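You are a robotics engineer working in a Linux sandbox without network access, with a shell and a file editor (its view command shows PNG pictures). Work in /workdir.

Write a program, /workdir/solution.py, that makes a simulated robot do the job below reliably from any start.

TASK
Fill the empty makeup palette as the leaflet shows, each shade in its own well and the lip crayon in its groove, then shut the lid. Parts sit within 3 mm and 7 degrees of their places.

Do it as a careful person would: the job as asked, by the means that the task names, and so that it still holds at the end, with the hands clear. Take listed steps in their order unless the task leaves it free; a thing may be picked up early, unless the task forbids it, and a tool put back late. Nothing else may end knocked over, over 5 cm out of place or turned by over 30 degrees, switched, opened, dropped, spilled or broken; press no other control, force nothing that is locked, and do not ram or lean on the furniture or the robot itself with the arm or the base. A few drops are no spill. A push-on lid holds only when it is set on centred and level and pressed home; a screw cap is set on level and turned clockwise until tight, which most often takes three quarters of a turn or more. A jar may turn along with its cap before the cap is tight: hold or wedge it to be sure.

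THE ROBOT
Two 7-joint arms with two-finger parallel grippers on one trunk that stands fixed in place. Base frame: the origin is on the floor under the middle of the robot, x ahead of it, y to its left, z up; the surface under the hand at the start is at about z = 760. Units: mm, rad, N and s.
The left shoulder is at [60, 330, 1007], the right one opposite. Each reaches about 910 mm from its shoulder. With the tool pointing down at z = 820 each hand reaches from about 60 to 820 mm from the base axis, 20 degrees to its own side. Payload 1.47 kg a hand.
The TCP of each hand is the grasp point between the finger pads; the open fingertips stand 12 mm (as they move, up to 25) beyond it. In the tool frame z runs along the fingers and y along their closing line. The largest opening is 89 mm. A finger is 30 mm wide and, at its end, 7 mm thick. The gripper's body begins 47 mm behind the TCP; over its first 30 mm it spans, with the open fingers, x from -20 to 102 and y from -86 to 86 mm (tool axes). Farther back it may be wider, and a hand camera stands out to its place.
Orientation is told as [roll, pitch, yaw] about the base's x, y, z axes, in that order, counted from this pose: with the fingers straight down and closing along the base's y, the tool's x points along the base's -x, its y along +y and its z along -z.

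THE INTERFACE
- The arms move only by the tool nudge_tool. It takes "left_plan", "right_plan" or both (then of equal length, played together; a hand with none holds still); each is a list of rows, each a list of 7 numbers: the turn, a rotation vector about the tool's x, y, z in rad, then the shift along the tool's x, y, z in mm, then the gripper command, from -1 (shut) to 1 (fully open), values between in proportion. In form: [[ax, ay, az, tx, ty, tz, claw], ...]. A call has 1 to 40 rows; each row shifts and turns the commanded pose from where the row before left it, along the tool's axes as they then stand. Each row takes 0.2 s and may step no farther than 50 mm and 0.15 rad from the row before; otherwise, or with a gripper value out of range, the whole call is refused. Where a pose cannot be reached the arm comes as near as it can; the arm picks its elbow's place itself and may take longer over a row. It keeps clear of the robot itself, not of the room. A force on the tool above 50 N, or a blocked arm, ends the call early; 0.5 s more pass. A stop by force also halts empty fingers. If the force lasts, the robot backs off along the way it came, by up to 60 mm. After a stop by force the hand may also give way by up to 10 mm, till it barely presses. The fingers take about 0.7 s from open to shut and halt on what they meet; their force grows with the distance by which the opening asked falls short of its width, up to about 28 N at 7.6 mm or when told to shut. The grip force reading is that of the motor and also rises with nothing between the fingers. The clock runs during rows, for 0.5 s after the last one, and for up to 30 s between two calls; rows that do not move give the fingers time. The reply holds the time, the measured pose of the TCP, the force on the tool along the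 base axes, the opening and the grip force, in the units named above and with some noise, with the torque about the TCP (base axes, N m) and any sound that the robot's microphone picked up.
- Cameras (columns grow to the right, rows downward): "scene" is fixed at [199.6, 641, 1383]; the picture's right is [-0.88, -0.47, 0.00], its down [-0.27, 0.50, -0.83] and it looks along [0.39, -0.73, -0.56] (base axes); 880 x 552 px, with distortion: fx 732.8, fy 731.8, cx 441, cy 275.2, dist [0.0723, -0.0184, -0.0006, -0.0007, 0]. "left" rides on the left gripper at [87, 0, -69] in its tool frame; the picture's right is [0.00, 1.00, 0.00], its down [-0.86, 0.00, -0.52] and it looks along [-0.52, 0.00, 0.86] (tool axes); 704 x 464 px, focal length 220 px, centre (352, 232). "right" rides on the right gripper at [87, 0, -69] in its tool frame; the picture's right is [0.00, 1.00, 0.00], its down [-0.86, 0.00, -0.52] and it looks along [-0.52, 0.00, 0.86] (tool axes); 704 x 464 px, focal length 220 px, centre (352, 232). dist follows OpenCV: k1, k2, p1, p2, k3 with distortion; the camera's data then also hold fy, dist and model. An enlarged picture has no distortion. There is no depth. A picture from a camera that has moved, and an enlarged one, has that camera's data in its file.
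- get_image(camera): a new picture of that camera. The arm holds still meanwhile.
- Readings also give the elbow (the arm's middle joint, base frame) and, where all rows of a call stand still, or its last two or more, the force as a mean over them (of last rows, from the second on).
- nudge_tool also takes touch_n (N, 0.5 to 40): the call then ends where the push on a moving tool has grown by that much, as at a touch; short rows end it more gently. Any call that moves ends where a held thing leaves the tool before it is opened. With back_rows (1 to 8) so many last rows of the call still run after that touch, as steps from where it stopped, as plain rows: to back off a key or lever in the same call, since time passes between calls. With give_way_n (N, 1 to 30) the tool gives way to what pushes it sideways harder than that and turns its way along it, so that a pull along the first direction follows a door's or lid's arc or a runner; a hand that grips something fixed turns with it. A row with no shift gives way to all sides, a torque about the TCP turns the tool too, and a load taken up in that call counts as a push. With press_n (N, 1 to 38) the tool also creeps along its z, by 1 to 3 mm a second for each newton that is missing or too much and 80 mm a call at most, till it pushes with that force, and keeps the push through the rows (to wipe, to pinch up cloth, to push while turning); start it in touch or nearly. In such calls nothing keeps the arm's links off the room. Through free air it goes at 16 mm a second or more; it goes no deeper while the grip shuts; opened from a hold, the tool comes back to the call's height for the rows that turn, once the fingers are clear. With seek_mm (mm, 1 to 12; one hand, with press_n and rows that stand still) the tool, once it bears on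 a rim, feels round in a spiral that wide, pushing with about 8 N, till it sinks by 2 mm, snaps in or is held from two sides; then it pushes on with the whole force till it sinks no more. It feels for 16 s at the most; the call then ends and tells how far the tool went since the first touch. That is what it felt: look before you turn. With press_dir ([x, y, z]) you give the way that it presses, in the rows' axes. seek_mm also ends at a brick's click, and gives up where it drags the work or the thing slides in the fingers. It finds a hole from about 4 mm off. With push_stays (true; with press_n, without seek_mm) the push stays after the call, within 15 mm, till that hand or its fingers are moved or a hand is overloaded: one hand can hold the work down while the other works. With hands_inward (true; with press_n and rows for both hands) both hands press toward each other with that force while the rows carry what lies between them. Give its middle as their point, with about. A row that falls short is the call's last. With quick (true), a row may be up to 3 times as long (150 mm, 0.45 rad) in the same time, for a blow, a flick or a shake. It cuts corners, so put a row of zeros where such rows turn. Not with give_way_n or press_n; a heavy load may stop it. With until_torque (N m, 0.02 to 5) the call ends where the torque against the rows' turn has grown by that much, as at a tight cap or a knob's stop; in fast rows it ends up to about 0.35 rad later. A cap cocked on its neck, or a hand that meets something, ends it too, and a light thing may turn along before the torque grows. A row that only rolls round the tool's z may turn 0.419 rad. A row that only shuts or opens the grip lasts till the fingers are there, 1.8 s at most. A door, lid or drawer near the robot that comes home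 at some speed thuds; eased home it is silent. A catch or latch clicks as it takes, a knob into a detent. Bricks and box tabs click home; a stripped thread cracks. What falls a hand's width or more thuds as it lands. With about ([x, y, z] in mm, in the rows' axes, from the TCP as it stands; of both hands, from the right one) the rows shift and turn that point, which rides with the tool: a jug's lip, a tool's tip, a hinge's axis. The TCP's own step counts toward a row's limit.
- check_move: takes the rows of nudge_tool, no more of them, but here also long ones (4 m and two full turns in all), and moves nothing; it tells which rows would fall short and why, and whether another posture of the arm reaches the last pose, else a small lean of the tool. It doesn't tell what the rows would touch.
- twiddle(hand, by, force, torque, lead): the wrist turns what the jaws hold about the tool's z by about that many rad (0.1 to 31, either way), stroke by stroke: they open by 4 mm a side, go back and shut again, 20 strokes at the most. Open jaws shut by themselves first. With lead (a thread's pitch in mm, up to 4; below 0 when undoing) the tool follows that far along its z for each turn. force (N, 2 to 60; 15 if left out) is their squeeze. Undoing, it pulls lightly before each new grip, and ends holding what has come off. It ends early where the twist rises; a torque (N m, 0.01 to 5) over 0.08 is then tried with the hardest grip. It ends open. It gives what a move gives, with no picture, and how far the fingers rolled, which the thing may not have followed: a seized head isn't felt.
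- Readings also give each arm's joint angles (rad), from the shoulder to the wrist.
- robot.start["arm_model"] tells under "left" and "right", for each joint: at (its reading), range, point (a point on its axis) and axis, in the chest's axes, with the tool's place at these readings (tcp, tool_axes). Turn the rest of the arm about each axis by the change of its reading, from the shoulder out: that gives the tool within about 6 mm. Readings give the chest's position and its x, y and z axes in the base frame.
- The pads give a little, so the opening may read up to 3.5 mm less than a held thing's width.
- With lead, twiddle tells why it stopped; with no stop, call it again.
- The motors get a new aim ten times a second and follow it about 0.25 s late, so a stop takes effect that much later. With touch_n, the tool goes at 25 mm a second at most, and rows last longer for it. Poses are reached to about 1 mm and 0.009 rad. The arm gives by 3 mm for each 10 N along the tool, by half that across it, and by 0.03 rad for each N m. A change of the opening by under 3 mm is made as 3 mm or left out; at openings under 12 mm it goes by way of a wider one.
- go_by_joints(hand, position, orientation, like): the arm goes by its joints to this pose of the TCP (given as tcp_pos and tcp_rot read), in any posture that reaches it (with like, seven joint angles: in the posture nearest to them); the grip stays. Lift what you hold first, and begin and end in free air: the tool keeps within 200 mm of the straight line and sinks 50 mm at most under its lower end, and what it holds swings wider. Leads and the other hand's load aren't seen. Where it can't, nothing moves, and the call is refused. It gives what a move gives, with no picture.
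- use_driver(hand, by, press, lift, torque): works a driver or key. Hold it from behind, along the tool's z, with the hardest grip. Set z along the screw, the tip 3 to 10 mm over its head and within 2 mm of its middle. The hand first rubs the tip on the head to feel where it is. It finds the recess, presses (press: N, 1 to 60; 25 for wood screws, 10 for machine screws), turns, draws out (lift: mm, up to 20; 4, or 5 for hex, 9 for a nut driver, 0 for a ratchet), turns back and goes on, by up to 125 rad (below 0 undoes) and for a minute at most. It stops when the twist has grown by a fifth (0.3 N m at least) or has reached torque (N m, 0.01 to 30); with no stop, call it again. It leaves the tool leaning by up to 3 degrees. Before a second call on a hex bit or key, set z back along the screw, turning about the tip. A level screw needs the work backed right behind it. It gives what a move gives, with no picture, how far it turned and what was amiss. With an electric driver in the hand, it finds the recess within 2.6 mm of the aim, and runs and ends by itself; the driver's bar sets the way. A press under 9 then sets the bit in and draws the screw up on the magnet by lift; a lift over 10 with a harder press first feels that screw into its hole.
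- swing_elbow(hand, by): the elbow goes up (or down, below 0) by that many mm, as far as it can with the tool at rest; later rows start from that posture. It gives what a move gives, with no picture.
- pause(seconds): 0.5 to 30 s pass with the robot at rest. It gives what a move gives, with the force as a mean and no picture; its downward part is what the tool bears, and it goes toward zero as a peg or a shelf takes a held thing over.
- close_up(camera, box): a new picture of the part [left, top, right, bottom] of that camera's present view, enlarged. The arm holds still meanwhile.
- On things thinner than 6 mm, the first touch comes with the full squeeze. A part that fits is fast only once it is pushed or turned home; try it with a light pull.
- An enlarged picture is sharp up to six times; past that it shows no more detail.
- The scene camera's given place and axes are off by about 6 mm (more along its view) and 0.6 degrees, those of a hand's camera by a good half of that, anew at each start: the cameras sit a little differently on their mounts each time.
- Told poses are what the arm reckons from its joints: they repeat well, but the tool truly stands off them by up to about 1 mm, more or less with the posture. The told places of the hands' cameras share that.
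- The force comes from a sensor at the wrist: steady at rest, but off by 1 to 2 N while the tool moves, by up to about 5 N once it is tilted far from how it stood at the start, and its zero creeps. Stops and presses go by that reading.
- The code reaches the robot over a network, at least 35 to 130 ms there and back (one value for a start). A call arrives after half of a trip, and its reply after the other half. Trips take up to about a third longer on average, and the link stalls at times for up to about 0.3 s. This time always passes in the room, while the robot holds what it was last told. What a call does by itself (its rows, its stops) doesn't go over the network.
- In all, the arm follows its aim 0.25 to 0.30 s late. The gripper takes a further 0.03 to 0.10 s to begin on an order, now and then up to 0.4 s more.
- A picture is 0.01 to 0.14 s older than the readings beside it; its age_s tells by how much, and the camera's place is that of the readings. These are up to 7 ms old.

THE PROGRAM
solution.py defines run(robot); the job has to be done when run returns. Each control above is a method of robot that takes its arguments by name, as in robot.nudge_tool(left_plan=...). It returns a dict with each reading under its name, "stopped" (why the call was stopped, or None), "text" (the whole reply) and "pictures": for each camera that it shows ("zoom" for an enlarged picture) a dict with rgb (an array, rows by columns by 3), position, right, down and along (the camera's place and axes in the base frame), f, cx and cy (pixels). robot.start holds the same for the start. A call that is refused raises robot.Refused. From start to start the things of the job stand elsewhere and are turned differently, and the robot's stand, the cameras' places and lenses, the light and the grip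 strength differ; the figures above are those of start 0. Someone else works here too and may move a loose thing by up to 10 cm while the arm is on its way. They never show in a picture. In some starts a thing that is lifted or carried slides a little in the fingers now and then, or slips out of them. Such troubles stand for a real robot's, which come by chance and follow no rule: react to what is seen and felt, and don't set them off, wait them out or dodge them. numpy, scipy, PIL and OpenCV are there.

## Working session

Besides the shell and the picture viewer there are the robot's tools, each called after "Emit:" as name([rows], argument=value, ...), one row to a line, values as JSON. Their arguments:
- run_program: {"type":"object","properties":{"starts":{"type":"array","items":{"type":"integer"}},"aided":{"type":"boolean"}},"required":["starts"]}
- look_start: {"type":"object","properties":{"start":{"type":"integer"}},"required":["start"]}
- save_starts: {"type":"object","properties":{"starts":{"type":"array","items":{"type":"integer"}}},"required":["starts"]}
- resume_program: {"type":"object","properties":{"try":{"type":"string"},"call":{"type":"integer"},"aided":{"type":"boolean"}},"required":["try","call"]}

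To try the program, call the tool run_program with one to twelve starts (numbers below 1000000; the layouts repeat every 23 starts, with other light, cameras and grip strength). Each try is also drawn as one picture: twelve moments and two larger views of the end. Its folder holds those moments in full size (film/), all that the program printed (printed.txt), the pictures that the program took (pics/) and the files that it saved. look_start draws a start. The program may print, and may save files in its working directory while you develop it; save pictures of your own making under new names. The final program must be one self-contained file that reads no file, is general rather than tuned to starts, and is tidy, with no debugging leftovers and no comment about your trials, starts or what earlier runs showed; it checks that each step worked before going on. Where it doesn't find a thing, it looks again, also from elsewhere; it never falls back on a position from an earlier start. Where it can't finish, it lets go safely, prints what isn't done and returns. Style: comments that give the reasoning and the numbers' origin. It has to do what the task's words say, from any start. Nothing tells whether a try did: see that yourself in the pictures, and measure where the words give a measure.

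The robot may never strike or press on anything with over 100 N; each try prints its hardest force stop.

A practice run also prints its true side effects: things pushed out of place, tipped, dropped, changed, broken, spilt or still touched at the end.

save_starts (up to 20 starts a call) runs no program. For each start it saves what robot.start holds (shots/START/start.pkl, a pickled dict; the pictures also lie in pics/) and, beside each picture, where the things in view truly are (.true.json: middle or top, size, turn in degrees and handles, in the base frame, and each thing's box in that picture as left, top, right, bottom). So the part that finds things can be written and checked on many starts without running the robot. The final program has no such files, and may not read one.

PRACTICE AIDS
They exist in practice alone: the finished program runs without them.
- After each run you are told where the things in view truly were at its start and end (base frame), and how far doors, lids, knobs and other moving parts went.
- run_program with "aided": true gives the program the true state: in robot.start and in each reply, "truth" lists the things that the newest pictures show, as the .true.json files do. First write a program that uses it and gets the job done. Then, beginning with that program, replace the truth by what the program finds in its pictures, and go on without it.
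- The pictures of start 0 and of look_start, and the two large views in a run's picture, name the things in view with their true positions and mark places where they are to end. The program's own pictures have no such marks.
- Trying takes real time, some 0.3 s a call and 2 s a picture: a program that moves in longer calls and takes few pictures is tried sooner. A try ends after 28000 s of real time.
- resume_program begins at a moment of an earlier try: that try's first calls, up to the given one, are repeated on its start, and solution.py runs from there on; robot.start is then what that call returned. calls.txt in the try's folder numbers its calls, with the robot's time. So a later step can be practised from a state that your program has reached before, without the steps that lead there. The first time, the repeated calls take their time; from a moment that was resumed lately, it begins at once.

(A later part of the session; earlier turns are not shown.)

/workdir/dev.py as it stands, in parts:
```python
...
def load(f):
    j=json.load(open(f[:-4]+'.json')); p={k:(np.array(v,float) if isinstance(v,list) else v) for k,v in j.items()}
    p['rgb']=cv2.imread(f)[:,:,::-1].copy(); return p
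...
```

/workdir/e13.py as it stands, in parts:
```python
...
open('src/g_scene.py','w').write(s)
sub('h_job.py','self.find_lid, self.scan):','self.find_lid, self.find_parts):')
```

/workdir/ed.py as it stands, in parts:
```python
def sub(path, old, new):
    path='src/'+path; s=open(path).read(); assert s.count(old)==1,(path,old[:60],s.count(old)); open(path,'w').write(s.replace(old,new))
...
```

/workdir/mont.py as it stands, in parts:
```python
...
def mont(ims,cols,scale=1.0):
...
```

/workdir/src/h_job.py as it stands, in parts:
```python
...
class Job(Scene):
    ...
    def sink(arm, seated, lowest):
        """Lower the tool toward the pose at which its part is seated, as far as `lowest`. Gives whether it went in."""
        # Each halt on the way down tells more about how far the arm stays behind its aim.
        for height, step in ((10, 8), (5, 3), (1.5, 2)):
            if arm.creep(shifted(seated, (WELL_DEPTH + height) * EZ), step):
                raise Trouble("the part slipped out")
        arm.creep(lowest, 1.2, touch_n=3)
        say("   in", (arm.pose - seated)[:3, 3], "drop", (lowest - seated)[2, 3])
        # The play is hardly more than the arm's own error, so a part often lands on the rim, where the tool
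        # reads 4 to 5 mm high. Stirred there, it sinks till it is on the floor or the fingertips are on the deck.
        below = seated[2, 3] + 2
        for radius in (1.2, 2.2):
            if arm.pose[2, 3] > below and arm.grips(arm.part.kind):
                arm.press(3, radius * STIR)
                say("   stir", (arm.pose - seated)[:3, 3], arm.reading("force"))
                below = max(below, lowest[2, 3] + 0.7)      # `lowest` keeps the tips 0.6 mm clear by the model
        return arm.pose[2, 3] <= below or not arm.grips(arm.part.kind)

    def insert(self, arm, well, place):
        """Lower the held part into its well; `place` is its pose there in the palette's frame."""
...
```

```bash
cd /workdir && python3 - <<'E'
from ed import sub
sub("h_job.py", "      # `lowest` keeps the tips 0.6 mm clear by the model\n", "      # give or take the arm's own error\n")
E
./final.sh && cp final.py solution.py && cp final.py final_v71.py && rm -rf src_v71 && cp -r src src_v71 && diff final_v70.py solution.py; awk 'length>120' final.py; python3 names.py; python3 -m py_compile solution.py && echo ok; python3 -c "
for s in range(236,259): print(s, s%23, end=' | ')"
```

```text
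1786c1786
<                 below = max(below, lowest[2, 3] + 0.3)
---
>                 below = max(below, lowest[2, 3] + 0.7)      # give or take the arm's own error
unused []
ok
236 6 | 237 7 | 238 8 | 239 9 | 240 10 | 241 11 | 242 12 | 243 13 | 244 14 | 245 15 | 246 16 | 247 17 | 248 18 | 249 19 | 250 20 | 251 21 | 252 22 | 253 0 | 254 1 | 255 2 | 256 3 | 257 4 | 258 5 | 
```

```bash
cd /workdir && cmp solution.py final_v71.py && echo "solution = v71" && ls -d */ | head -30
```

```text
solution = v71
__pycache__/
pics/
runs/
shots/
src/
src_v51/
src_v54/
src_v61/
src_v64/
src_v70/
src_v71/
start0/
v/
```

Emit:
run_program(starts=[236,237,238,239,240,241,242,243,244,245,246,247])

```text
start 236: the program ran to its end; ended at 592 s after 384 calls; force stops 0; side effects: none; picture: runs/073_start236/film.png
truly, at the start (base frame, mm): refill case middle [637.0, -120.0, 773.0], turned -90.0 degrees; eyeshadow refill middle [488.0, -354.0, 773.0], turned 145.0 degrees; eyeshadow refill middle [686.0, 73.0, 773.0], turned 11.0 degrees; eyeshadow refill middle [478.0, 24.0, 773.0], turned -100.0 degrees; eyeshadow refill middle [663.0, 135.0, 773.0], turned 102.0 degrees; eyeshadow refill middle [681.0, -363.0, 773.0], turned -48.0 degrees; eyeshadow refill middle [535.0, -178.0, 773.0], turned 13.0 degrees; eyeshadow refill middle [550.0, 87.0, 773.0], turned -106.0 degrees; eyeshadow refill middle [472.0, -252.0, 773.0], turned 97.0 degrees; blush refill middle [477.0, 141.0, 773.0], turned 105.0 degrees; blush refill middle [576.0, -398.0, 771.0], turned -159.0 degrees; lip crayon middle [526.0, -65.0, 773.0], turned 114.0 degrees; project board middle [602.0, -120.0, 765.0], turned -90.0 degrees; refill case lid middle [746.0, -120.0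, 833.0], turned to 120.0 degrees (shut 0.0, open 120.0); bangle middle [656.0, 240.0, 765.0], turned -123.0 degrees
truly, at the end (base frame, mm): refill case middle [638.0, -120.0, 773.0], turned -90.0 degrees; eyeshadow refill middle [672.0, -32.0, 781.0], turned 180.0 degrees; eyeshadow refill middle [673.0, -74.0, 781.0], turned 0.0 degrees; eyeshadow refill middle [672.0, -116.0, 781.0], turned -90.0 degrees; eyeshadow refill middle [673.0, -158.0, 781.0], turned 90.0 degrees; eyeshadow refill middle [627.0, -33.0, 781.0], turned -90.0 degrees; eyeshadow refill middle [627.0, -75.0, 781.0], turned 0.0 degrees; eyeshadow refill middle [627.0, -116.0, 781.0], turned -90.0 degrees; eyeshadow refill middle [627.0, -159.0, 781.0], turned 90.0 degrees; blush refill middle [672.0, -206.0, 781.0], turned 107.0 degrees; blush refill middle [627.0, -205.0, 781.0], turned 170.0 degrees; lip crayon middle [591.0, -96.0, 781.0], turned 90.0 degrees; bangle middle [656.0, 240.0, 765.0], turned -123.0 degrees
truly, parts that move: refill case lid turns from 0 (shut) to 120 (open) degrees: 120 at the start, -0 to 120 on the way, -0 at the end; mirror light knob turns from 0 (shut) to 120 (open) degrees: 0 at the start, 0 to 0 on the way, 0 at the end; mirror head turns from 0 (shut) to 180 (open) degrees: 0 at the start, 0 to 0 on the way, 0 at the end

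start 237: the program ran to its end; ended at 610 s after 416 calls; force stops 0; side effects: none; picture: runs/073_start237/film.png
truly, at the start (base frame, mm): refill case middle [537.0, 30.0, 773.0], turned -90.0 degrees; eyeshadow refill middle [353.0, -133.0, 770.0], turned -87.0 degrees; eyeshadow refill middle [392.0, 116.0, 773.0], turned 144.0 degrees; eyeshadow refill middle [468.0, -204.0, 773.0], turned 99.0 degrees; eyeshadow refill middle [507.0, 307.0, 771.0], turned -101.0 degrees; eyeshadow refill middle [372.0, -191.0, 773.0], turned -148.0 degrees; eyeshadow refill middle [372.0, 239.0, 773.0], turned 73.0 degrees; eyeshadow refill middle [423.0, 287.0, 773.0], turned -79.0 degrees; eyeshadow refill middle [439.0, -40.0, 773.0], turned 168.0 degrees; blush refill middle [435.0, 175.0, 773.0], turned 142.0 degrees; blush refill middle [593.0, -197.0, 773.0], turned -176.0 degrees; lip crayon middle [397.0, 30.0, 773.0], turned -90.0 degrees; refill case lid middle [646.0, 30.0, 833.0], turned to 120.0 degrees (shut 0.0, open 120.0); project board middle [502.0, 30.0, 765.0], turned -90.0 degrees; palette leaflet middle [750.0, 105.0, 893.0], turned -90.0 degrees; mirror head middle [878.0, -216.0, 1088.0], turned to 0.0 degrees (shut 0.0, open 180.0)
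truly, at the end (base frame, mm): refill case middle [537.0, 29.0, 773.0], turned -90.0 degrees; eyeshadow refill middle [572.0, 118.0, 781.0], turned -90.0 degrees; eyeshadow refill middle [572.0, 76.0, 781.0], turned -180.0 degrees; eyeshadow refill middle [572.0, 33.0, 781.0], turned 90.0 degrees; eyeshadow refill middle [572.0, -9.0, 781.0], turned -180.0 degrees; eyeshadow refill middle [526.0, 117.0, 781.0], turned -180.0 degrees; eyeshadow refill middle [527.0, 75.0, 781.0], turned 90.0 degrees; eyeshadow refill middle [527.0, 34.0, 781.0], turned -90.0 degrees; eyeshadow refill middle [527.0, -8.0, 781.0], turned -180.0 degrees; blush refill middle [573.0, -56.0, 781.0], turned 143.0 degrees; blush refill middle [527.0, -56.0, 781.0], turned -176.0 degrees; lip crayon middle [491.0, 54.0, 781.0], turned -90.0 degrees; bangle middle [524.0, 427.0, 765.0], turned -128.0 degrees; swatch card middle [665.0, -410.0, 760.0], turned -84.0 degrees; brush washing bowl middle [702.0, 405.0, 788.0], turned -5.0 degrees; palette lid middle [695.0, -515.0, 771.0], turned to -0.0 degrees (shut 0.0, open 135.0)
truly, parts that move: refill case lid turns from 0 (shut) to 120 (open) degrees: 120 at the start, -0 to 120 on the way, -0 at the end; mirror head turns from 0 (shut) to 180 (open) degrees: 0 at the start, 0 to 0 on the way, 0 at the end; palette lid turns from 0 (shut) to 135 (open) degrees: -0 at the start, -0 to -0 on the way, -0 at the end; mirror light knob turns from 0 (shut) to 120 (open) degrees: 0 at the start, 0 to 0 on the way, 0 at the end

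start 238: the program ran to its end; ended at 648 s after 420 calls; force stops 0; side effects: none; picture: runs/073_start238/film.png
truly, at the start (base frame, mm): refill case middle [637.0, -120.0, 773.0], turned -90.0 degrees; eyeshadow refill middle [557.0, -289.0, 773.0], turned -125.0 degrees; eyeshadow refill middle [640.0, 169.0, 770.0], turned 51.0 degrees; eyeshadow refill middle [509.0, -349.0, 773.0], turned 89.0 degrees; eyeshadow refill middle [476.0, 104.0, 773.0], turned -163.0 degrees; eyeshadow refill middle [499.0, -400.0, 771.0], turned 49.0 degrees; eyeshadow refill middle [541.0, -160.0, 773.0], turned -171.0 degrees; eyeshadow refill middle [549.0, 171.0, 767.0], turned 158.0 degrees; eyeshadow refill middle [492.0, -212.0, 773.0], turned 98.0 degrees; blush refill middle [692.0, 115.0, 773.0], turned -90.0 degrees; blush refill middle [615.0, -356.0, 773.0], turned 71.0 degrees; lip crayon middle [487.0, -21.0, 773.0], turned 44.0 degrees; project board middle [602.0, -120.0, 765.0], turned -90.0 degrees; bangle middle [651.0, 330.0, 765.0], turned -69.0 degrees; refill case lid middle [746.0, -120.0, 833.0], turned to 120.0 degrees (shut 0.0, open 120.0)
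truly, at the end (base frame, mm): refill case middle [638.0, -120.0, 773.0], turned -90.0 degrees; eyeshadow refill middle [673.0, -31.0, 781.0], turned -90.0 degrees; eyeshadow refill middle [674.0, -73.0, 781.0], turned 0.0 degrees; eyeshadow refill middle [673.0, -116.0, 781.0], turned 180.0 degrees; eyeshadow refill middle [673.0, -158.0, 781.0], turned 180.0 degrees; eyeshadow refill middle [627.0, -31.0, 781.0], turned 90.0 degrees; eyeshadow refill middle [628.0, -74.0, 781.0], turned 180.0 degrees; eyeshadow refill middle [628.0, -115.0, 781.0], turned 180.0 degrees; eyeshadow refill middle [628.0, -158.0, 781.0], turned 90.0 degrees; blush refill middle [673.0, -205.0, 781.0], turned -107.0 degrees; blush refill middle [627.0, -205.0, 781.0], turned 75.0 degrees; lip crayon middle [592.0, -94.0, 781.0], turned 89.0 degrees; bangle middle [651.0, 330.0, 765.0], turned -69.0 degrees
truly, parts that move: refill case lid turns from 0 (shut) to 120 (open) degrees: 120 at the start, 0 to 120 on the way, -0 at the end; mirror light knob turns from 0 (shut) to 120 (open) degrees: 0 at the start, 0 to 0 on the way, 0 at the end; mirror head turns from 0 (shut) to 180 (open) degrees: 0 at the start, 0 to 0 on the way, 0 at the end

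start 239: the program ran to its end; ended at 669 s after 429 calls; force stops 0; side effects: none; picture: runs/073_start239/film.png
truly, at the start (base frame, mm): refill case middle [637.0, 80.0, 773.0], turned -90.0 degrees; eyeshadow refill middle [548.0, -205.0, 770.0], turned 48.0 degrees; eyeshadow refill middle [494.0, 318.0, 773.0], turned -99.0 degrees; eyeshadow refill middle [584.0, -95.0, 773.0], turned -29.0 degrees; eyeshadow refill middle [518.0, 171.0, 773.0], turned -65.0 degrees; eyeshadow refill middle [620.0, 232.0, 773.0], turned 18.0 degrees; eyeshadow refill middle [719.0, 323.0, 773.0], turned -162.0 degrees; eyeshadow refill middle [464.0, 62.0, 772.0], turned 104.0 degrees; eyeshadow refill middle [694.0, -180.0, 773.0], turned 31.0 degrees; blush refill middle [462.0, 243.0, 772.0], turned 42.0 degrees; blush refill middle [462.0, -101.0, 772.0], turned 144.0 degrees; lip crayon middle [524.0, 43.0, 773.0], turned 77.0 degrees; project board middle [602.0, 80.0, 765.0], turned -90.0 degrees; bangle middle [688.0, 516.0, 765.0], turned -69.0 degrees; refill case lid middle [746.0, 80.0, 833.0], turned to 120.0 degrees (shut 0.0, open 120.0)
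truly, at the end (base frame, mm): refill case middle [637.0, 80.0, 773.0], turned -90.0 degrees; eyeshadow refill middle [672.0, 168.0, 781.0], turned 90.0 degrees; eyeshadow refill middle [672.0, 125.0, 781.0], turned 180.0 degrees; eyeshadow refill middle [673.0, 83.0, 781.0], turned -90.0 degrees; eyeshadow refill middle [672.0, 41.0, 781.0], turned -90.0 degrees; eyeshadow refill middle [626.0, 168.0, 781.0], turned 0.0 degrees; eyeshadow refill middle [626.0, 126.0, 781.0], turned 180.0 degrees; eyeshadow refill middle [626.0, 84.0, 781.0], turned 90.0 degrees; eyeshadow refill middle [626.0, 42.0, 781.0], turned 0.0 degrees; blush refill middle [671.0, -5.0, 781.0], turned -168.0 degrees; blush refill middle [625.0, -5.0, 781.0], turned 145.0 degrees; lip crayon middle [591.0, 105.0, 781.0], turned 90.0 degrees; bangle middle [688.0, 516.0, 765.0], turned -69.0 degrees
truly, parts that move: refill case lid turns from 0 (shut) to 120 (open) degrees: 120 at the start, -0 to 120 on the way, -0 at the end; mirror light knob turns from 0 (shut) to 120 (open) degrees: 0 at the start, 0 to 0 on the way, 0 at the end

start 240: the program ran to its end; ended at 623 s after 399 calls; force stops 0; side effects: none; picture: runs/073_start240/film.png
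truly, at the start (base frame, mm): refill case middle [587.0, 30.0, 773.0], turned -90.0 degrees; eyeshadow refill middle [494.0, -21.0, 773.0], turned -92.0 degrees; eyeshadow refill middle [404.0, 59.0, 770.0], turned 89.0 degrees; eyeshadow refill middle [635.0, -163.0, 773.0], turned 124.0 degrees; eyeshadow refill middle [461.0, 228.0, 773.0], turned -169.0 degrees; eyeshadow refill middle [659.0, -239.0, 773.0], turned 74.0 degrees; eyeshadow refill middle [668.0, 201.0, 773.0], turned 13.0 degrees; eyeshadow refill middle [518.0, 284.0, 773.0], turned 27.0 degrees; eyeshadow refill middle [508.0, -229.0, 773.0], turned -61.0 degrees; blush refill middle [409.0, 222.0, 771.0], turned -76.0 degrees; blush refill middle [434.0, -138.0, 773.0], turned 124.0 degrees; lip crayon middle [457.0, 120.0, 773.0], turned 81.0 degrees; bangle middle [583.0, 404.0, 765.0], turned -125.0 degrees; project board middle [552.0, 30.0, 765.0], turned -90.0 degrees; refill case lid middle [696.0, 30.0, 833.0], turned to 120.0 degrees (shut 0.0, open 120.0)
truly, at the end (base frame, mm): refill case middle [587.0, 30.0, 773.0], turned -90.0 degrees; eyeshadow refill middle [622.0, 118.0, 781.0], turned -90.0 degrees; eyeshadow refill middle [622.0, 76.0, 781.0], turned 90.0 degrees; eyeshadow refill middle [622.0, 34.0, 781.0], turned -180.0 degrees; eyeshadow refill middle [622.0, -9.0, 781.0], turned 180.0 degrees; eyeshadow refill middle [576.0, 117.0, 781.0], turned 90.0 degrees; eyeshadow refill middle [576.0, 76.0, 781.0], turned 0.0 degrees; eyeshadow refill middle [576.0, 33.0, 781.0], turned 0.0 degrees; eyeshadow refill middle [576.0, -9.0, 781.0], turned -90.0 degrees; blush refill middle [622.0, -55.0, 781.0], turned -77.0 degrees; blush refill middle [576.0, -56.0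, 781.0], turned 124.0 degrees; lip crayon middle [541.0, 55.0, 781.0], turned 90.0 degrees; bangle middle [583.0, 404.0, 765.0], turned -125.0 degrees; swatch card middle [715.0, -410.0, 760.0], turned -84.0 degrees; palette lid middle [745.0, -515.0, 771.0], turned to -0.0 degrees (shut 0.0, open 135.0); eyeshadow palette middle [745.0, -515.0, 764.0], turned -35.0 degrees
truly, parts that move: refill case lid turns from 0 (shut) to 120 (open) degrees: 120 at the start, -0 to 120 on the way, -0 at the end; palette lid turns from 0 (shut) to 135 (open) degrees: -0 at the start, -0 to -0 on the way, -0 at the end; mirror light knob turns from 0 (shut) to 120 (open) degrees: 0 at the start, 0 to 0 on the way, 0 at the end; silver hair clip arm turns from 0 (shut) to 24 (open) degrees: -0 at the start, -0 to -0 on the way, -0 at the end; mirror head turns from 0 (shut) to 180 (open) degrees: 0 at the start, 0 to 0 on the way, 0 at the end

start 241: the program ran to its end; ended at 686 s after 469 calls; force stops 0; side effects: none; picture: runs/073_start241/film.png
truly, at the start (base frame, mm): refill case middle [637.0, -70.0, 773.0], turned -90.0 degrees; eyeshadow refill middle [534.0, -322.0, 773.0], turned 65.0 degrees; eyeshadow refill middle [564.0, 96.0, 773.0], turned -143.0 degrees; eyeshadow refill middle [515.0, -157.0, 773.0], turned 143.0 degrees; eyeshadow refill middle [656.0, 171.0, 773.0], turned 10.0 degrees; eyeshadow refill middle [650.0, -264.0, 773.0], turned -22.0 degrees; eyeshadow refill middle [641.0, 85.0, 773.0], turned -154.0 degrees; eyeshadow refill middle [479.0, 199.0, 773.0], turned -151.0 degrees; eyeshadow refill middle [588.0, -358.0, 770.0], turned -111.0 degrees; blush refill middle [505.0, 83.0, 773.0], turned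 -131.0 degrees; blush refill middle [480.0, -297.0, 773.0], turned 92.0 degrees; lip crayon middle [497.0, -70.0, 773.0], turned -90.0 degrees; project board middle [602.0, -70.0, 765.0], turned -90.0 degrees; refill case lid middle [746.0, -70.0, 833.0], turned to 120.0 degrees (shut 0.0, open 120.0)
truly, at the end (base frame, mm): refill case middle [637.0, -71.0, 773.0], turned -90.0 degrees; eyeshadow refill middle [672.0, 17.0, 781.0], turned 90.0 degrees; eyeshadow refill middle [672.0, -25.0, 781.0], turned -90.0 degrees; eyeshadow refill middle [672.0, -67.0, 781.0], turned 180.0 degrees; eyeshadow refill middle [672.0, -109.0, 781.0], turned 0.0 degrees; eyeshadow refill middle [626.0, 16.0, 781.0], turned 0.0 degrees; eyeshadow refill middle [627.0, -26.0, 781.0], turned 180.0 degrees; eyeshadow refill middle [626.0, -68.0, 781.0], turned 180.0 degrees; eyeshadow refill middle [627.0, -110.0, 781.0], turned -90.0 degrees; blush refill middle [672.0, -156.0, 781.0], turned -131.0 degrees; blush refill middle [626.0, -157.0, 781.0], turned 92.0 degrees; lip crayon middle [592.0, -47.0, 781.0], turned -90.0 degrees; bangle middle [639.0, 310.0, 765.0], turned -125.0 degrees
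truly, parts that move: refill case lid turns from 0 (shut) to 120 (open) degrees: 120 at the start, -0 to 120 on the way, -0 at the end; mirror light knob turns from 0 (shut) to 120 (open) degrees: 0 at the start, 0 to 0 on the way, 0 at the end; mirror head turns from 0 (shut) to 180 (open) degrees: 0 at the start, 0 to 0 on the way, 0 at the end; palette lid turns from 0 (shut) to 135 (open) degrees: -0 at the start, -0 to -0 on the way, -0 at the end

start 242: the program ran to its end; ended at 846 s after 522 calls; force stops 0; side effects: none; picture: runs/073_start242/film.png
truly, at the start (base frame, mm): refill case middle [687.0, -70.0, 773.0], turned -90.0 degrees; eyeshadow refill middle [664.0, -257.0, 773.0], turned 127.0 degrees; eyeshadow refill middle [718.0, 145.0, 773.0], turned -126.0 degrees; eyeshadow refill middle [514.0, -163.0, 772.0], turned 35.0 degrees; eyeshadow refill middle [738.0, 221.0, 769.0], turned -55.0 degrees; eyeshadow refill middle [512.0, -222.0, 772.0], turned 16.0 degrees; eyeshadow refill middle [553.0, 36.0, 773.0], turned 55.0 degrees; eyeshadow refill middle [627.0, 149.0, 773.0], turned -118.0 degrees; eyeshadow refill middle [562.0, -295.0, 773.0], turned 147.0 degrees; blush refill middle [677.0, 203.0, 772.0], turned -5.0 degrees; blush refill middle [628.0, -360.0, 767.0], turned 5.0 degrees; lip crayon middle [578.0, -113.0, 773.0], turned 107.0 degrees
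truly, at the end (base frame, mm): refill case middle [685.0, -69.0, 773.0], turned -91.0 degrees; eyeshadow refill middle [721.0, 18.0, 781.0], turned 90.0 degrees; eyeshadow refill middle [721.0, -23.0, 781.0], turned -91.0 degrees; eyeshadow refill middle [720.0, -65.0, 781.0], turned 179.0 degrees; eyeshadow refill middle [719.0, -107.0, 781.0], turned -90.0 degrees; eyeshadow refill middle [675.0, 18.0, 781.0], turned 89.0 degrees; eyeshadow refill middle [675.0, -24.0, 781.0], turned 89.0 degrees; eyeshadow refill middle [675.0, -65.0, 781.0], turned -91.0 degrees; eyeshadow refill middle [673.0, -107.0, 781.0], turned 180.0 degrees; blush refill middle [720.0, -155.0, 781.0], turned -5.0 degrees; blush refill middle [674.0, -154.0, 781.0], turned 6.0 degrees; lip crayon middle [640.0, -44.0, 781.0], turned 90.0 degrees; bangle middle [725.0, 367.0, 765.0], turned -58.0 degrees
truly, parts that move: refill case lid turns from 0 (shut) to 120 (open) degrees: 120 at the start, 0 to 120 on the way, -0 at the end; mirror light knob turns from 0 (shut) to 120 (open) degrees: 0 at the start, 0 to 0 on the way, 0 at the end; mirror head turns from 0 (shut) to 180 (open) degrees: 0 at the start, 0 to 0 on the way, 0 at the end; palette lid turns from 0 (shut) to 135 (open) degrees: -0 at the start, -0 to -0 on the way, -0 at the end

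start 243: the program ran to its end; ended at 812 s after 513 calls; force stops 0; side effects: none; picture: runs/073_start243/film.png
truly, at the start (base frame, mm): refill case middle [679.0, -63.0, 773.0], turned -89.0 degrees; eyeshadow refill middle [522.0, -265.0, 773.0], turned 104.0 degrees; eyeshadow refill middle [578.0, 116.0, 773.0], turned -162.0 degrees; eyeshadow refill middle [731.0, -232.0, 773.0], turned -147.0 degrees; eyeshadow refill middle [756.0, 179.0, 773.0], turned -67.0 degrees; eyeshadow refill middle [773.0, -318.0, 773.0], turned 140.0 degrees; eyeshadow refill middle [531.0, 35.0, 773.0], turned 176.0 degrees; eyeshadow refill middle [688.0, 178.0, 773.0], turned 7.0 degrees; eyeshadow refill middle [573.0, -290.0, 773.0], turned 161.0 degrees; blush refill middle [603.0, 219.0, 770.0], turned -112.0 degrees; blush refill middle [679.0, -249.0, 773.0], turned 92.0 degrees; lip crayon middle [568.0, -88.0, 773.0], turned -49.0 degrees
truly, at the end (base frame, mm): refill case middle [680.0, -62.0, 773.0], turned -89.0 degrees; eyeshadow refill middle [714.0, 26.0, 781.0], turned 90.0 degrees; eyeshadow refill middle [715.0, -16.0, 781.0], turned -179.0 degrees; eyeshadow refill middle [714.0, -58.0, 781.0], turned -179.0 degrees; eyeshadow refill middle [715.0, -100.0, 781.0], turned -90.0 degrees; eyeshadow refill middle [668.0, 26.0, 781.0], turned -179.0 degrees; eyeshadow refill middle [668.0, -16.0, 781.0], turned -179.0 degrees; eyeshadow refill middle [669.0, -59.0, 781.0], turned 1.0 degrees; eyeshadow refill middle [670.0, -101.0, 781.0], turned -179.0 degrees; blush refill middle [716.0, -147.0, 781.0], turned -112.0 degrees; blush refill middle [671.0, -148.0, 781.0], turned 92.0 degrees; lip crayon middle [634.0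, -37.0, 781.0], turned -89.0 degrees; bangle middle [687.0, 348.0, 765.0], turned -92.0 degrees
truly, parts that move: refill case lid turns from 0 (shut) to 120 (open) degrees: 120 at the start, -0 to 120 on the way, -0 at the end; mirror light knob turns from 0 (shut) to 120 (open) degrees: 0 at the start, 0 to 0 on the way, 0 at the end; mirror head turns from 0 (shut) to 180 (open) degrees: 0 at the start, 0 to 0 on the way, 0 at the end

start 244: the program ran to its end; ended at 592 s after 402 calls; force stops 0; side effects: none; picture: runs/073_start244/film.png
truly, at the start (base frame, mm): refill case middle [637.0, 80.0, 773.0], turned -90.0 degrees; eyeshadow refill middle [477.0, -154.0, 773.0], turned -152.0 degrees; eyeshadow refill middle [692.0, 248.0, 773.0], turned -90.0 degrees; eyeshadow refill middle [686.0, -159.0, 773.0], turned -103.0 degrees; eyeshadow refill middle [503.0, 292.0, 773.0], turned 138.0 degrees; eyeshadow refill middle [725.0, -209.0, 767.0], turned 12.0 degrees; eyeshadow refill middle [501.0, 234.0, 773.0], turned 146.0 degrees; eyeshadow refill middle [565.0, 245.0, 773.0], turned -143.0 degrees; eyeshadow refill middle [535.0, -157.0, 773.0], turned -96.0 degrees; blush refill middle [630.0, 252.0, 773.0], turned 135.0 degrees; blush refill middle [477.0, -22.0, 773.0], turned -81.0 degrees; lip crayon middle [497.0, 80.0, 773.0], turned -90.0 degrees; project board middle [602.0, 80.0, 765.0], turned -90.0 degrees
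truly, at the end (base frame, mm): refill case middle [637.0, 79.0, 773.0], turned -90.0 degrees; eyeshadow refill middle [672.0, 168.0, 781.0], turned -180.0 degrees; eyeshadow refill middle [672.0, 126.0, 781.0], turned -180.0 degrees; eyeshadow refill middle [672.0, 83.0, 781.0], turned -90.0 degrees; eyeshadow refill middle [672.0, 41.0, 781.0], turned 90.0 degrees; eyeshadow refill middle [627.0, 167.0, 781.0], turned 1.0 degrees; eyeshadow refill middle [627.0, 126.0, 781.0], turned -180.0 degrees; eyeshadow refill middle [627.0, 83.0, 781.0], turned -180.0 degrees; eyeshadow refill middle [627.0, 41.0, 781.0], turned -90.0 degrees; blush refill middle [673.0, -5.0, 781.0], turned 121.0 degrees; blush refill middle [627.0, -6.0, 781.0], turned -81.0 degrees; lip crayon middle [592.0, 104.0, 781.0], turned -90.0 degrees; bangle middle [661.0, 462.0, 765.0], turned -60.0 degrees
truly, parts that move: refill case lid turns from 0 (shut) to 120 (open) degrees: 120 at the start, 0 to 120 on the way, -0 at the end; mirror light knob turns from 0 (shut) to 120 (open) degrees: 0 at the start, 0 to 0 on the way, 0 at the end; mirror head turns from 0 (shut) to 180 (open) degrees: 0 at the start, 0 to 0 on the way, 0 at the end

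start 245: the program ran to its end; ended at 789 s after 493 calls; force stops 0; side effects: none; picture: runs/073_start245/film.png
truly, at the start (base frame, mm): refill case middle [587.0, -20.0, 773.0], turned -90.0 degrees; eyeshadow refill middle [435.0, -258.0, 773.0], turned -136.0 degrees; eyeshadow refill middle [584.0, 263.0, 770.0], turned 7.0 degrees; eyeshadow refill middle [473.0, -155.0, 773.0], turned -87.0 degrees; eyeshadow refill middle [660.0, 179.0, 773.0], turned 179.0 degrees; eyeshadow refill middle [422.0, -132.0, 773.0], turned -108.0 degrees; eyeshadow refill middle [430.0, 106.0, 773.0], turned 149.0 degrees; eyeshadow refill middle [582.0, 183.0, 773.0], turned -87.0 degrees; eyeshadow refill middle [627.0, -309.0, 770.0], turned -26.0 degrees; blush refill middle [432.0, 185.0, 773.0], turned -4.0 degrees; blush refill middle [649.0, -193.0, 773.0], turned 128.0 degrees; lip crayon middle [528.0, -236.0, 773.0], turned -96.0 degrees; project board middle [552.0, -20.0, 765.0], turned -90.0 degrees; bangle middle [599.0, 370.0, 765.0], turned -81.0 degrees; refill case lid middle [696.0, -20.0, 833.0], turned to 120.0 degrees (shut 0.0, open 120.0); palette leaflet middle [799.0, 76.0, 893.0], turned -90.0 degrees
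truly, at the end (base frame, mm): refill case middle [587.0, -20.0, 773.0], turned -90.0 degrees; eyeshadow refill middle [622.0, 68.0, 781.0], turned -90.0 degrees; eyeshadow refill middle [622.0, 26.0, 781.0], turned -90.0 degrees; eyeshadow refill middle [622.0, -15.0, 781.0], turned -90.0 degrees; eyeshadow refill middle [621.0, -58.0, 781.0], turned 90.0 degrees; eyeshadow refill middle [576.0, 69.0, 781.0], turned -90.0 degrees; eyeshadow refill middle [576.0, 26.0, 781.0], turned 180.0 degrees; eyeshadow refill middle [576.0, -16.0, 781.0], turned -90.0 degrees; eyeshadow refill middle [575.0, -57.0, 781.0], turned 0.0 degrees; blush refill middle [621.0, -104.0, 781.0], turned -5.0 degrees; blush refill middle [576.0, -105.0, 781.0], turned 127.0 degrees; lip crayon middle [541.0, 6.0, 781.0], turned -90.0 degrees; bangle middle [599.0, 370.0, 765.0], turned -81.0 degrees; swatch card middle [715.0, -460.0, 760.0], turned -84.0 degrees; brush washing bowl middle [759.0, 366.0, 789.0], turned 3.0 degrees; palette lid middle [745.0, -565.0, 771.0], turned to -0.0 degrees (shut 0.0, open 135.0)
truly, parts that move: refill case lid turns from 0 (shut) to 120 (open) degrees: 120 at the start, -0 to 120 on the way, -0 at the end; palette lid turns from 0 (shut) to 135 (open) degrees: -0 at the start, -0 to -0 on the way, -0 at the end; mirror head turns from 0 (shut) to 180 (open) degrees: 0 at the start, 0 to 0 on the way, 0 at the end; mirror light knob turns from 0 (shut) to 120 (open) degrees: 0 at the start, 0 to 0 on the way, 0 at the end

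start 246: the program ran to its end; ended at 564 s after 386 calls; force stops 0; side effects: none; picture: runs/073_start246/film.png
truly, at the start (base frame, mm): refill case middle [587.0, 30.0, 773.0], turned -90.0 degrees; eyeshadow refill middle [593.0, -132.0, 773.0], turned -170.0 degrees; eyeshadow refill middle [494.0, 229.0, 773.0], turned 143.0 degrees; eyeshadow refill middle [516.0, -209.0, 773.0], turned -11.0 degrees; eyeshadow refill middle [529.0, 315.0, 770.0], turned -56.0 degrees; eyeshadow refill middle [439.0, -57.0, 773.0], turned 160.0 degrees; eyeshadow refill middle [647.0, 281.0, 773.0], turned -46.0 degrees; eyeshadow refill middle [487.0, 14.0, 773.0], turned -88.0 degrees; eyeshadow refill middle [533.0, -150.0, 773.0], turned 58.0 degrees; blush refill middle [425.0, 277.0, 773.0], turned -52.0 degrees; blush refill middle [435.0, -195.0, 773.0], turned -22.0 degrees; lip crayon middle [452.0, 104.0, 773.0], turned -40.0 degrees; project board middle [552.0, 30.0, 765.0], turned -90.0 degrees; refill case lid middle [696.0, 30.0, 833.0], turned to 120.0 degrees (shut 0.0, open 120.0); bangle middle [589.0, 425.0, 765.0], turned -77.0 degrees
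truly, at the end (base frame, mm): refill case middle [587.0, 30.0, 773.0], turned -90.0 degrees; eyeshadow refill middle [622.0, 118.0, 781.0], turned -180.0 degrees; eyeshadow refill middle [622.0, 75.0, 781.0], turned 90.0 degrees; eyeshadow refill middle [622.0, 34.0, 781.0], turned 0.0 degrees; eyeshadow refill middle [622.0, -8.0, 781.0], turned -90.0 degrees; eyeshadow refill middle [577.0, 118.0, 781.0], turned -179.0 degrees; eyeshadow refill middle [577.0, 75.0, 781.0], turned -90.0 degrees; eyeshadow refill middle [576.0, 34.0, 781.0], turned -90.0 degrees; eyeshadow refill middle [577.0, -9.0, 781.0], turned 90.0 degrees; blush refill middle [622.0, -56.0, 781.0], turned -67.0 degrees; blush refill middle [576.0, -56.0, 781.0], turned -22.0 degrees; lip crayon middle [542.0, 56.0, 781.0], turned -90.0 degrees; bangle middle [589.0, 425.0, 765.0], turned -77.0 degrees; swatch card middle [715.0, -410.0, 760.0], turned -84.0 degrees; palette lid middle [745.0, -515.0, 771.0], turned to -0.0 degrees (shut 0.0, open 135.0); eyeshadow palette middle [745.0, -515.0, 764.0], turned -35.0 degrees
truly, parts that move: refill case lid turns from 0 (shut) to 120 (open) degrees: 120 at the start, -0 to 120 on the way, -0 at the end; palette lid turns from 0 (shut) to 135 (open) degrees: -0 at the start, -0 to -0 on the way, -0 at the end; mirror light knob turns from 0 (shut) to 120 (open) degrees: 0 at the start, 0 to 0 on the way, 0 at the end

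start 247: the program ran to its end; ended at 663 s after 428 calls; force stops 0; side effects: none; picture: runs/073_start247/film.png
truly, at the start (base frame, mm): refill case middle [635.0, -68.0, 773.0], turned -90.0 degrees; eyeshadow refill middle [620.0, -235.0, 773.0], turned -74.0 degrees; eyeshadow refill middle [530.0, 144.0, 773.0], turned 113.0 degrees; eyeshadow refill middle [529.0, -317.0, 773.0], turned 3.0 degrees; eyeshadow refill middle [532.0, 51.0, 773.0], turned 24.0 degrees; eyeshadow refill middle [599.0, -287.0, 773.0], turned 151.0 degrees; eyeshadow refill middle [535.0, -169.0, 773.0], turned 47.0 degrees; eyeshadow refill middle [678.0, 107.0, 773.0], turned -14.0 degrees; eyeshadow refill middle [690.0, -228.0, 773.0], turned 169.0 degrees; blush refill middle [670.0, 172.0, 773.0], turned -86.0 degrees; blush refill middle [475.0, 37.0, 773.0], turned -73.0 degrees; lip crayon middle [512.0, -224.0, 773.0], turned -4.0 degrees; project board middle [600.0, -68.0, 765.0], turned -90.0 degrees; bangle middle [679.0, 316.0, 765.0], turned -82.0 degrees; refill case lid middle [743.0, -69.0, 833.0], turned to 120.0 degrees (shut 0.0, open 120.0)
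truly, at the end (base frame, mm): refill case middle [635.0, -68.0, 773.0], turned -90.0 degrees; eyeshadow refill middle [670.0, 20.0, 781.0], turned 0.0 degrees; eyeshadow refill middle [670.0, -22.0, 781.0], turned 90.0 degrees; eyeshadow refill middle [670.0, -64.0, 781.0], turned 90.0 degrees; eyeshadow refill middle [669.0, -106.0, 781.0], turned 90.0 degrees; eyeshadow refill middle [625.0, 20.0, 781.0], turned 179.0 degrees; eyeshadow refill middle [625.0, -22.0, 781.0], turned 90.0 degrees; eyeshadow refill middle [624.0, -64.0, 781.0], turned 0.0 degrees; eyeshadow refill middle [623.0, -106.0, 781.0], turned 179.0 degrees; blush refill middle [669.0, -153.0, 781.0], turned -86.0 degrees; blush refill middle [624.0, -153.0, 781.0], turned -74.0 degrees; lip crayon middle [589.0, -43.0, 781.0], turned -91.0 degrees; bangle middle [679.0, 316.0, 765.0], turned -82.0 degrees
truly, parts that move: refill case lid turns from 0 (shut) to 120 (open) degrees: 120 at the start, -0 to 120 on the way, -0 at the end; mirror light knob turns from 0 (shut) to 120 (open) degrees: 0 at the start, 0 to 0 on the way, 0 at the end; mirror head turns from 0 (shut) to 180 (open) degrees: 0 at the start, 0 to 0 on the way, 0 at the end
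```

```bash
cd /workdir && cmp solution.py final_v71.py && echo "solution = v71"; ls runs/073_start236; for s in $(seq 236 247); do echo "$s printed: [$(cat runs/073_start$s/printed.txt)]"; done; head -12 runs/073_start236/calls.txt; ls *.py
```

```text
solution = v71
calls.txt
film
film.png
pics
printed.txt
solution.py
236 printed: []
237 printed: []
238 printed: []
239 printed: []
240 printed: []
241 printed: []
242 printed: []
243 printed: []
244 printed: []
245 printed: []
246 printed: []
247 printed: []
1 2.3 s swing_elbow
2 4.6 s nudge_tool
3 7.0 s nudge_tool
4 7.1 s close_up
5 9.0 s nudge_tool
6 9.0 s close_up
7 12.6 s nudge_tool
8 12.6 s close_up
9 14.0 s swing_elbow
10 17.8 s nudge_tool
11 18.9 s swing_elbow
12 21.2 s nudge_tool
base_exp.py
core.py
dev.py
e1.py
e10.py
e11.py
e12.py
e13.py
e2.py
e3.py
e4.py
e5.py
e6.py
e7.py
e8.py
e9.py
ed.py
final.py
final_v55.py
final_v61.py
final_v70.py
final_v71.py
geofit.py
lg.py
mk_res2.py
mk_resume.py
mk_rows.py
mont.py
names.py
picat.py
show.py
solution.py
t1.py
t_101.py
t_101b.py
t_205.py
t_205b.py
t_205c.py
t_205d.py
t_73.py
t_76.py
t_a.py
t_b.py
t_c.py
t_case.py
t_col.py
t_cr.py
t_cr2.py
t_d.py
t_detour.py
t_detour2.py
t_detour3.py
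t_drag.py
t_dump.py
t_e.py
t_es.py
t_f.py
t_fp.py
t_fuzz.py
t_g.py
t_h.py
t_i.py
t_j.py
t_k.py
t_l.py
t_leaf.py
t_leaf0.py
t_lid.py
t_line.py
t_m.py
t_n.py
t_o.py
t_p.py
t_pan.py
t_plan.py
t_q.py
t_r.py
t_route.py
t_s.py
t_search.py
t_tu.py
t_tv.py
t_tw.py
t_u.py
t_v.py
t_w.py
t_wb.py
t_wb2.py
t_wb3.py
t_wb4.py
t_x.py
truth.py
x_drop.py
x_gather.py
```

```bash
cd /workdir && cat > /tmp/meas.py <<'E'
import numpy as np
W=[(35,88),(35,46),(35,4),(35,-38),(-11,88),(-11,46),(-11,4),(-11,-38),(35,-85),(-11,-85),(-46,25)]
R={
236:((638,-120,-90),[(672,-32),(673,-74),(672,-116),(673,-158),(627,-33),(627,-75),(627,-116),(627,-159),(672,-206),(627,-205),(591,-96)]),
237:((537,29,-90),[(572,118),(572,76),(572,33),(572,-9),(526,117),(527,75),(527,34),(527,-8),(573,-56),(527,-56),(491,54)]),
238:((638,-120,-90),[(673,-31),(674,-73),(673,-116),(673,-158),(627,-31),(628,-74),(628,-115),(628,-158),(673,-205),(627,-205),(592,-94)]),
239:((637,80,-90),[(672,168),(672,125),(673,83),(672,41),(626,168),(626,126),(626,84),(626,42),(671,-5),(625,-5),(591,105)]),
240:((587,30,-90),[(622,118),(622,76),(622,34),(622,-9),(576,117),(576,76),(576,33),(576,-9),(622,-55),(576,-56),(541,55)]),
241:((637,-71,-90),[(672,17),(672,-25),(672,-67),(672,-109),(626,16),(627,-26),(626,-68),(627,-110),(672,-156),(626,-157),(592,-47)]),
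242:((685,-69,-91),[(721,18),(721,-23),(720,-65),(719,-107),(675,18),(675,-24),(675,-65),(673,-107),(720,-155),(674,-154),(640,-44)]),
243:((680,-62,-89),[(714,26),(715,-16),(714,-58),(715,-100),(668,26),(668,-16),(669,-59),(670,-101),(716,-147),(671,-148),(634,-37)]),
244:((637,79,-90),[(672,168),(672,126),(672,83),(672,41),(627,167),(627,126),(627,83),(627,41),(673,-5),(627,-6),(592,104)]),
245:((587,-20,-90),[(622,68),(622,26),(622,-15),(621,-58),(576,69),(576,26),(576,-16),(575,-57),(621,-104),(576,-105),(541,6)]),
246:((587,30,-90),[(622,118),(622,75),(622,34),(622,-8),(577,118),(577,75),(576,34),(577,-9),(622,-56),(576,-56),(542,56)]),
247:((635,-68,-90),[(670,20),(670,-22),(670,-64),(669,-106),(625,20),(625,-22),(624,-64),(623,-106),(669,-153),(624,-153),(589,-43)]),
}
for s,((x,y,a),P) in R.items():
    t=np.radians(a+90); M=np.array([[np.cos(t),-np.sin(t)],[np.sin(t),np.cos(t)]])
    print(s, "worst %.1f mm"%np.linalg.norm(np.array(P)-(np.array(W)@M.T+(x,y)),axis=1).max())
E
python3 /tmp/meas.py
for s in $(seq 236 247); do echo "$s pics $(ls runs/073_start$s/pics/*.png | wc -l) closeups $(grep -c close_up runs/073_start$s/calls.txt)"; done; ls runs/073_start236/pics | head -6; cat runs/073_start236/pics/$(ls runs/073_start236/pics | grep json | sed -n 30p); cat mont.py | head -40
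```

```text
236 worst 1.4 mm
237 worst 1.4 mm
238 worst 1.4 mm
239 worst 1.4 mm
240 worst 1.0 mm
241 worst 1.4 mm
242 worst 1.5 mm
243 worst 1.1 mm
244 worst 1.4 mm
245 worst 1.4 mm
246 worst 1.4 mm
247 worst 1.0 mm
236 pics 70 closeups 67
237 pics 75 closeups 72
238 pics 71 closeups 68
239 pics 69 closeups 66
240 pics 88 closeups 85
241 pics 76 closeups 73
242 pics 93 closeups 90
243 pics 100 closeups 97
244 pics 79 closeups 76
245 pics 78 closeups 75
246 pics 74 closeups 71
247 pics 74 closeups 71
000_left.json
000_left.png
000_right.json
000_right.png
000_scene.json
000_scene.png
{"position": [749.8, 85.5, 920.2], "right": [0.187, -0.9824, 0.0011], "down": [-0.9334, -0.1773, 0.312], "along": [-0.3063, -0.0594, -0.9501], "f": 768.5, "cx": 339.8, "cy": 157.0, "age_s": 0.025}import cv2,numpy as np,sys
def mont(ims,cols,scale=1.0):
    ims=[cv2.resize(i,None,fx=scale,fy=scale,interpolation=cv2.INTER_AREA if scale<1 else cv2.INTER_CUBIC) for i in ims]
    h=max(i.shape[0] for i in ims); w=max(i.shape[1] for i in ims)
    rows=(len(ims)+cols-1)//cols
    out=np.zeros((rows*h,cols*w,3),np.uint8)
    for k,i in enumerate(ims):
        if i.ndim==2: i=cv2.cvtColor(i,cv2.COLOR_GRAY2BGR)
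        out[(k//cols)*h:(k//cols)*h+i.shape[0],(k%cols)*w:(k%cols)*w+i.shape[1]]=i
    return out
```

View /workdir/runs/073_start242/film.png

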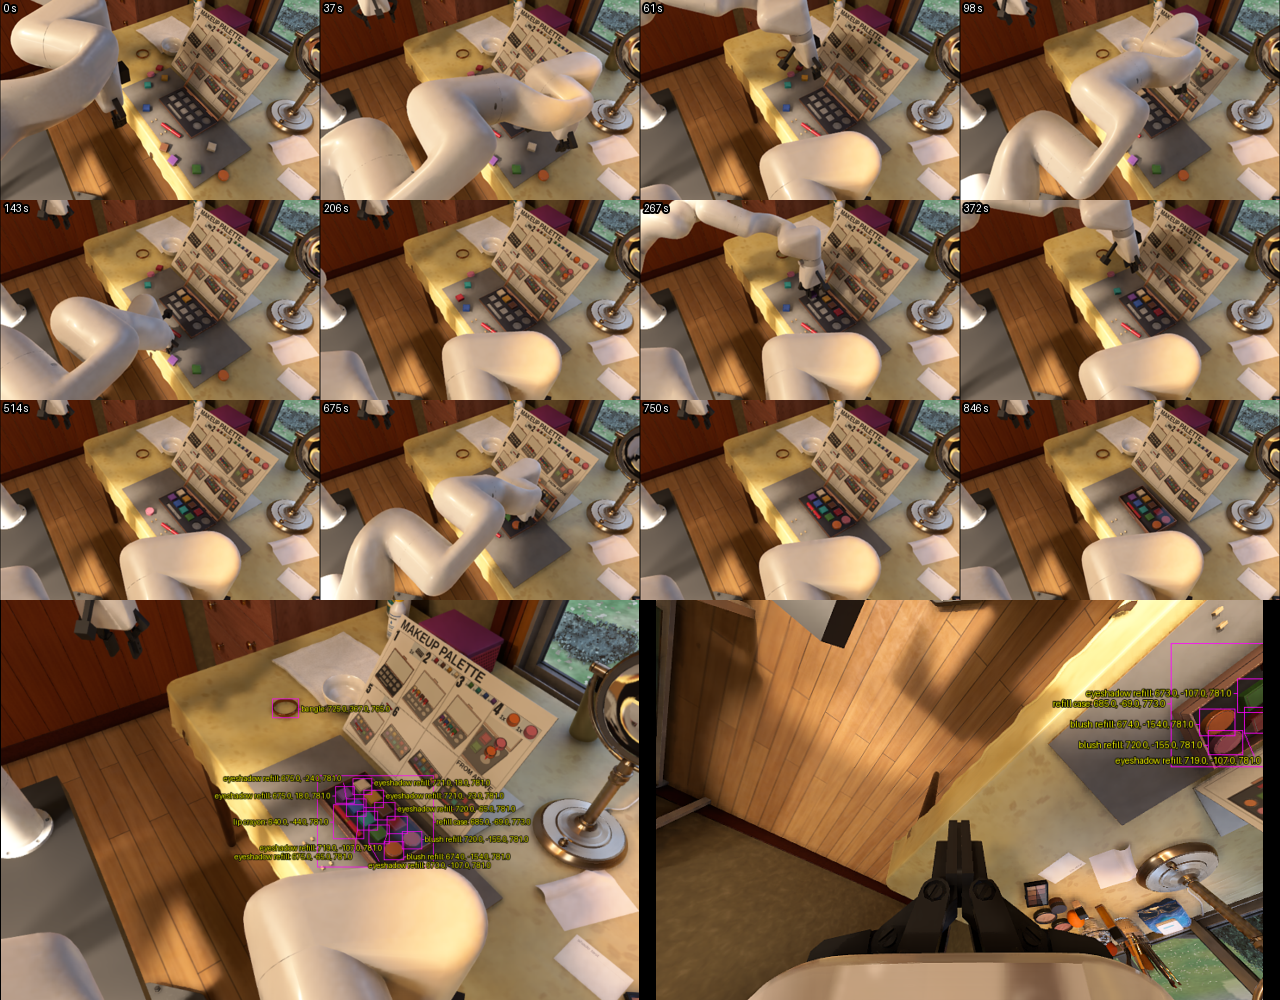

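```bash
cd /workdir && cat > /tmp/seq.py <<'E'
import json,glob,sys,os
for s in sys.argv[2:]:
    fs=sorted(glob.glob(f"runs/{sys.argv[1]}_start{s}/pics/*.json"))[3:]
    out=[]
    for f in fs:
        z=json.load(open(f))["f"]/220
        c={1.15:"B",1.3:"F",1.5:"R",1.8:"c",1.9:"w",2.0:"k",2.4:"W",3.3:"s",3.5:"T",3.6:"v",5:"L"}
        out.append(c[min(c,key=lambda k:abs(k-z))])
    print(s,"".join(out))
E
python3 /tmp/seq.py 073 $(seq 236 247); ls runs/073_start243/pics | sed -n 7,12p
```

```text
236 kkkkkkcLRssssssssssssssTWvTWvTWvTWvTWvTWvTWvTWvTWvTWvcwvvvvvvvvvvvv
237 kkkkkkcLRssssssssssssssTWvTWvTWvTWvTWvTTTWvTWvRRsTWvTWvTWvcwvvvvvvvvvvvv
238 kkkkkkcLRssssssssssssssTWvTWvTWvTWvTWvTWvTWvTWvTWvTWvccwvvvvvvvvvvvv
239 kkkkkkcLRsssssssssssssTWvTWvTWvTWvTWvTWvTWvTWvTWvTWvcwvvvvvvvvvvvv
240 kkkkkkcLRssssssssssssssssssssssssssssssssTWvTWvTWvTWvTWvTWvTWvTWvTWvTWvcwvvvvvvvvvvvv
241 kkkkkkcLRssssssssssssssssTWvTRRsTWvTWvTWvTWvTWvTWvTWvTWvTWvcwvvvvvvvvvvvv
242 kkkkkkcLRssssssssssssssssTWvTWvTWvBTsTWWvTWvTWvTRRssssTWvTWvBTsTWWWRRsTWvTWvcwvvvvvvvvvvvv
243 kkkkkkcLcLcLcLcLRsssssssssssssssssssssssTWvTRRssssTWvTWvBTsTWvTWvTWvTWvTWvBTsTWvTWvcwvvvvvvvvvvvv
244 kkkkkkcLRsssssssssssssssssssssssTWvTWvTWvTWvTWvTWvTWvTWvTWvTWvcwvvvvvvvvvvvv
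245 kkkkkkcLRssssssssssssssTWvTWvTWWvTWvTWvTWvTWvTWvTWWWRRsTWvTWvcwvvvvvvvvvvvv
246 kkkkkkcLRsssssssssssssssTWvTWRRsvTWvTWvTWvTWvTWvTWvTWvTWvcwvvvvvvvvvvvv
247 kkkkkkcLRsssssssssssssssTWvTWvTWvTWvTWvTWvTWvTWvBTsTWvTWvcwvvvvvvvvvvvv
004_zoom.json
004_zoom.png
007_zoom.json
007_zoom.png
010_zoom.json
010_zoom.png
```

```bash
cd /workdir && cat > /tmp/rec.py <<'E'
import json,glob,sys,os,cv2
sys.path.insert(0,'/workdir')
from mont import mont
c={1.15:"B",1.3:"F",1.5:"R",1.8:"c",1.9:"w",2.0:"k",2.4:"W",3.3:"s",3.5:"T",3.6:"v",5:"L"}
rows=[]
for s in sys.argv[3:]:
    fs=sorted(glob.glob(f"runs/{sys.argv[1]}_start{s}/pics/*.json"))[3:]
    q="".join(c[min(c,key=lambda k:abs(k-json.load(open(f))["f"]/220))] for f in fs)
    calls=[l.split() for l in open(f"runs/{sys.argv[1]}_start{s}/calls.txt")]
    i=q.find("RR")
    while i>=0:
        j=i+2
        while q[j]=="s": j+=1
        for k in (i-2,i-1,i,j-1,j):
            im=cv2.imread(fs[k].replace(".json",".png"))
            n=int(os.path.basename(fs[k])[:3])
            im=cv2.resize(im,(352,232),interpolation=cv2.INTER_AREA)
            cv2.putText(im,f"{s} {q[k]} #{n} {calls[n-1][1]}s",(4,16),0,0.5,(0,255,255),1)
            rows.append(im)
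        print(s,[os.path.basename(f)[:3]+q[k] for k,f in enumerate(fs) if i-4<=k<=j+1])
        i=q.find("RR",j)
cv2.imwrite(sys.argv[2],mont(rows,5))
E
python3 /tmp/rec.py 073 v/rec073a.png 237 241 242; python3 /tmp/rec.py 073 v/rec073b.png 243 245 246
```

```text
237 ['234v', '242T', '250W', '265v', '274R', '279R', '281s', '284T', '291W']
241 ['073T', '082W', '091v', '094T', '103R', '106R', '111s', '115T', '123W']
242 ['220T', '228W', '242v', '244T', '261R', '263R', '272s', '274s', '282s', '291s', '294T', '302W']
242 ['359T', '366W', '377W', '387W', '402R', '404R', '407s', '415T', '423W']
243 ['138T', '146W', '156v', '160T', '168R', '171R', '174s', '176s', '181s', '183s', '190T', '203W']
245 ['294T', '302W', '313W', '323W', '339R', '341R', '348s', '356T', '363W']
246 ['076W', '088v', '092T', '101W', '108R', '112R', '115s', '119v', '121T']
```

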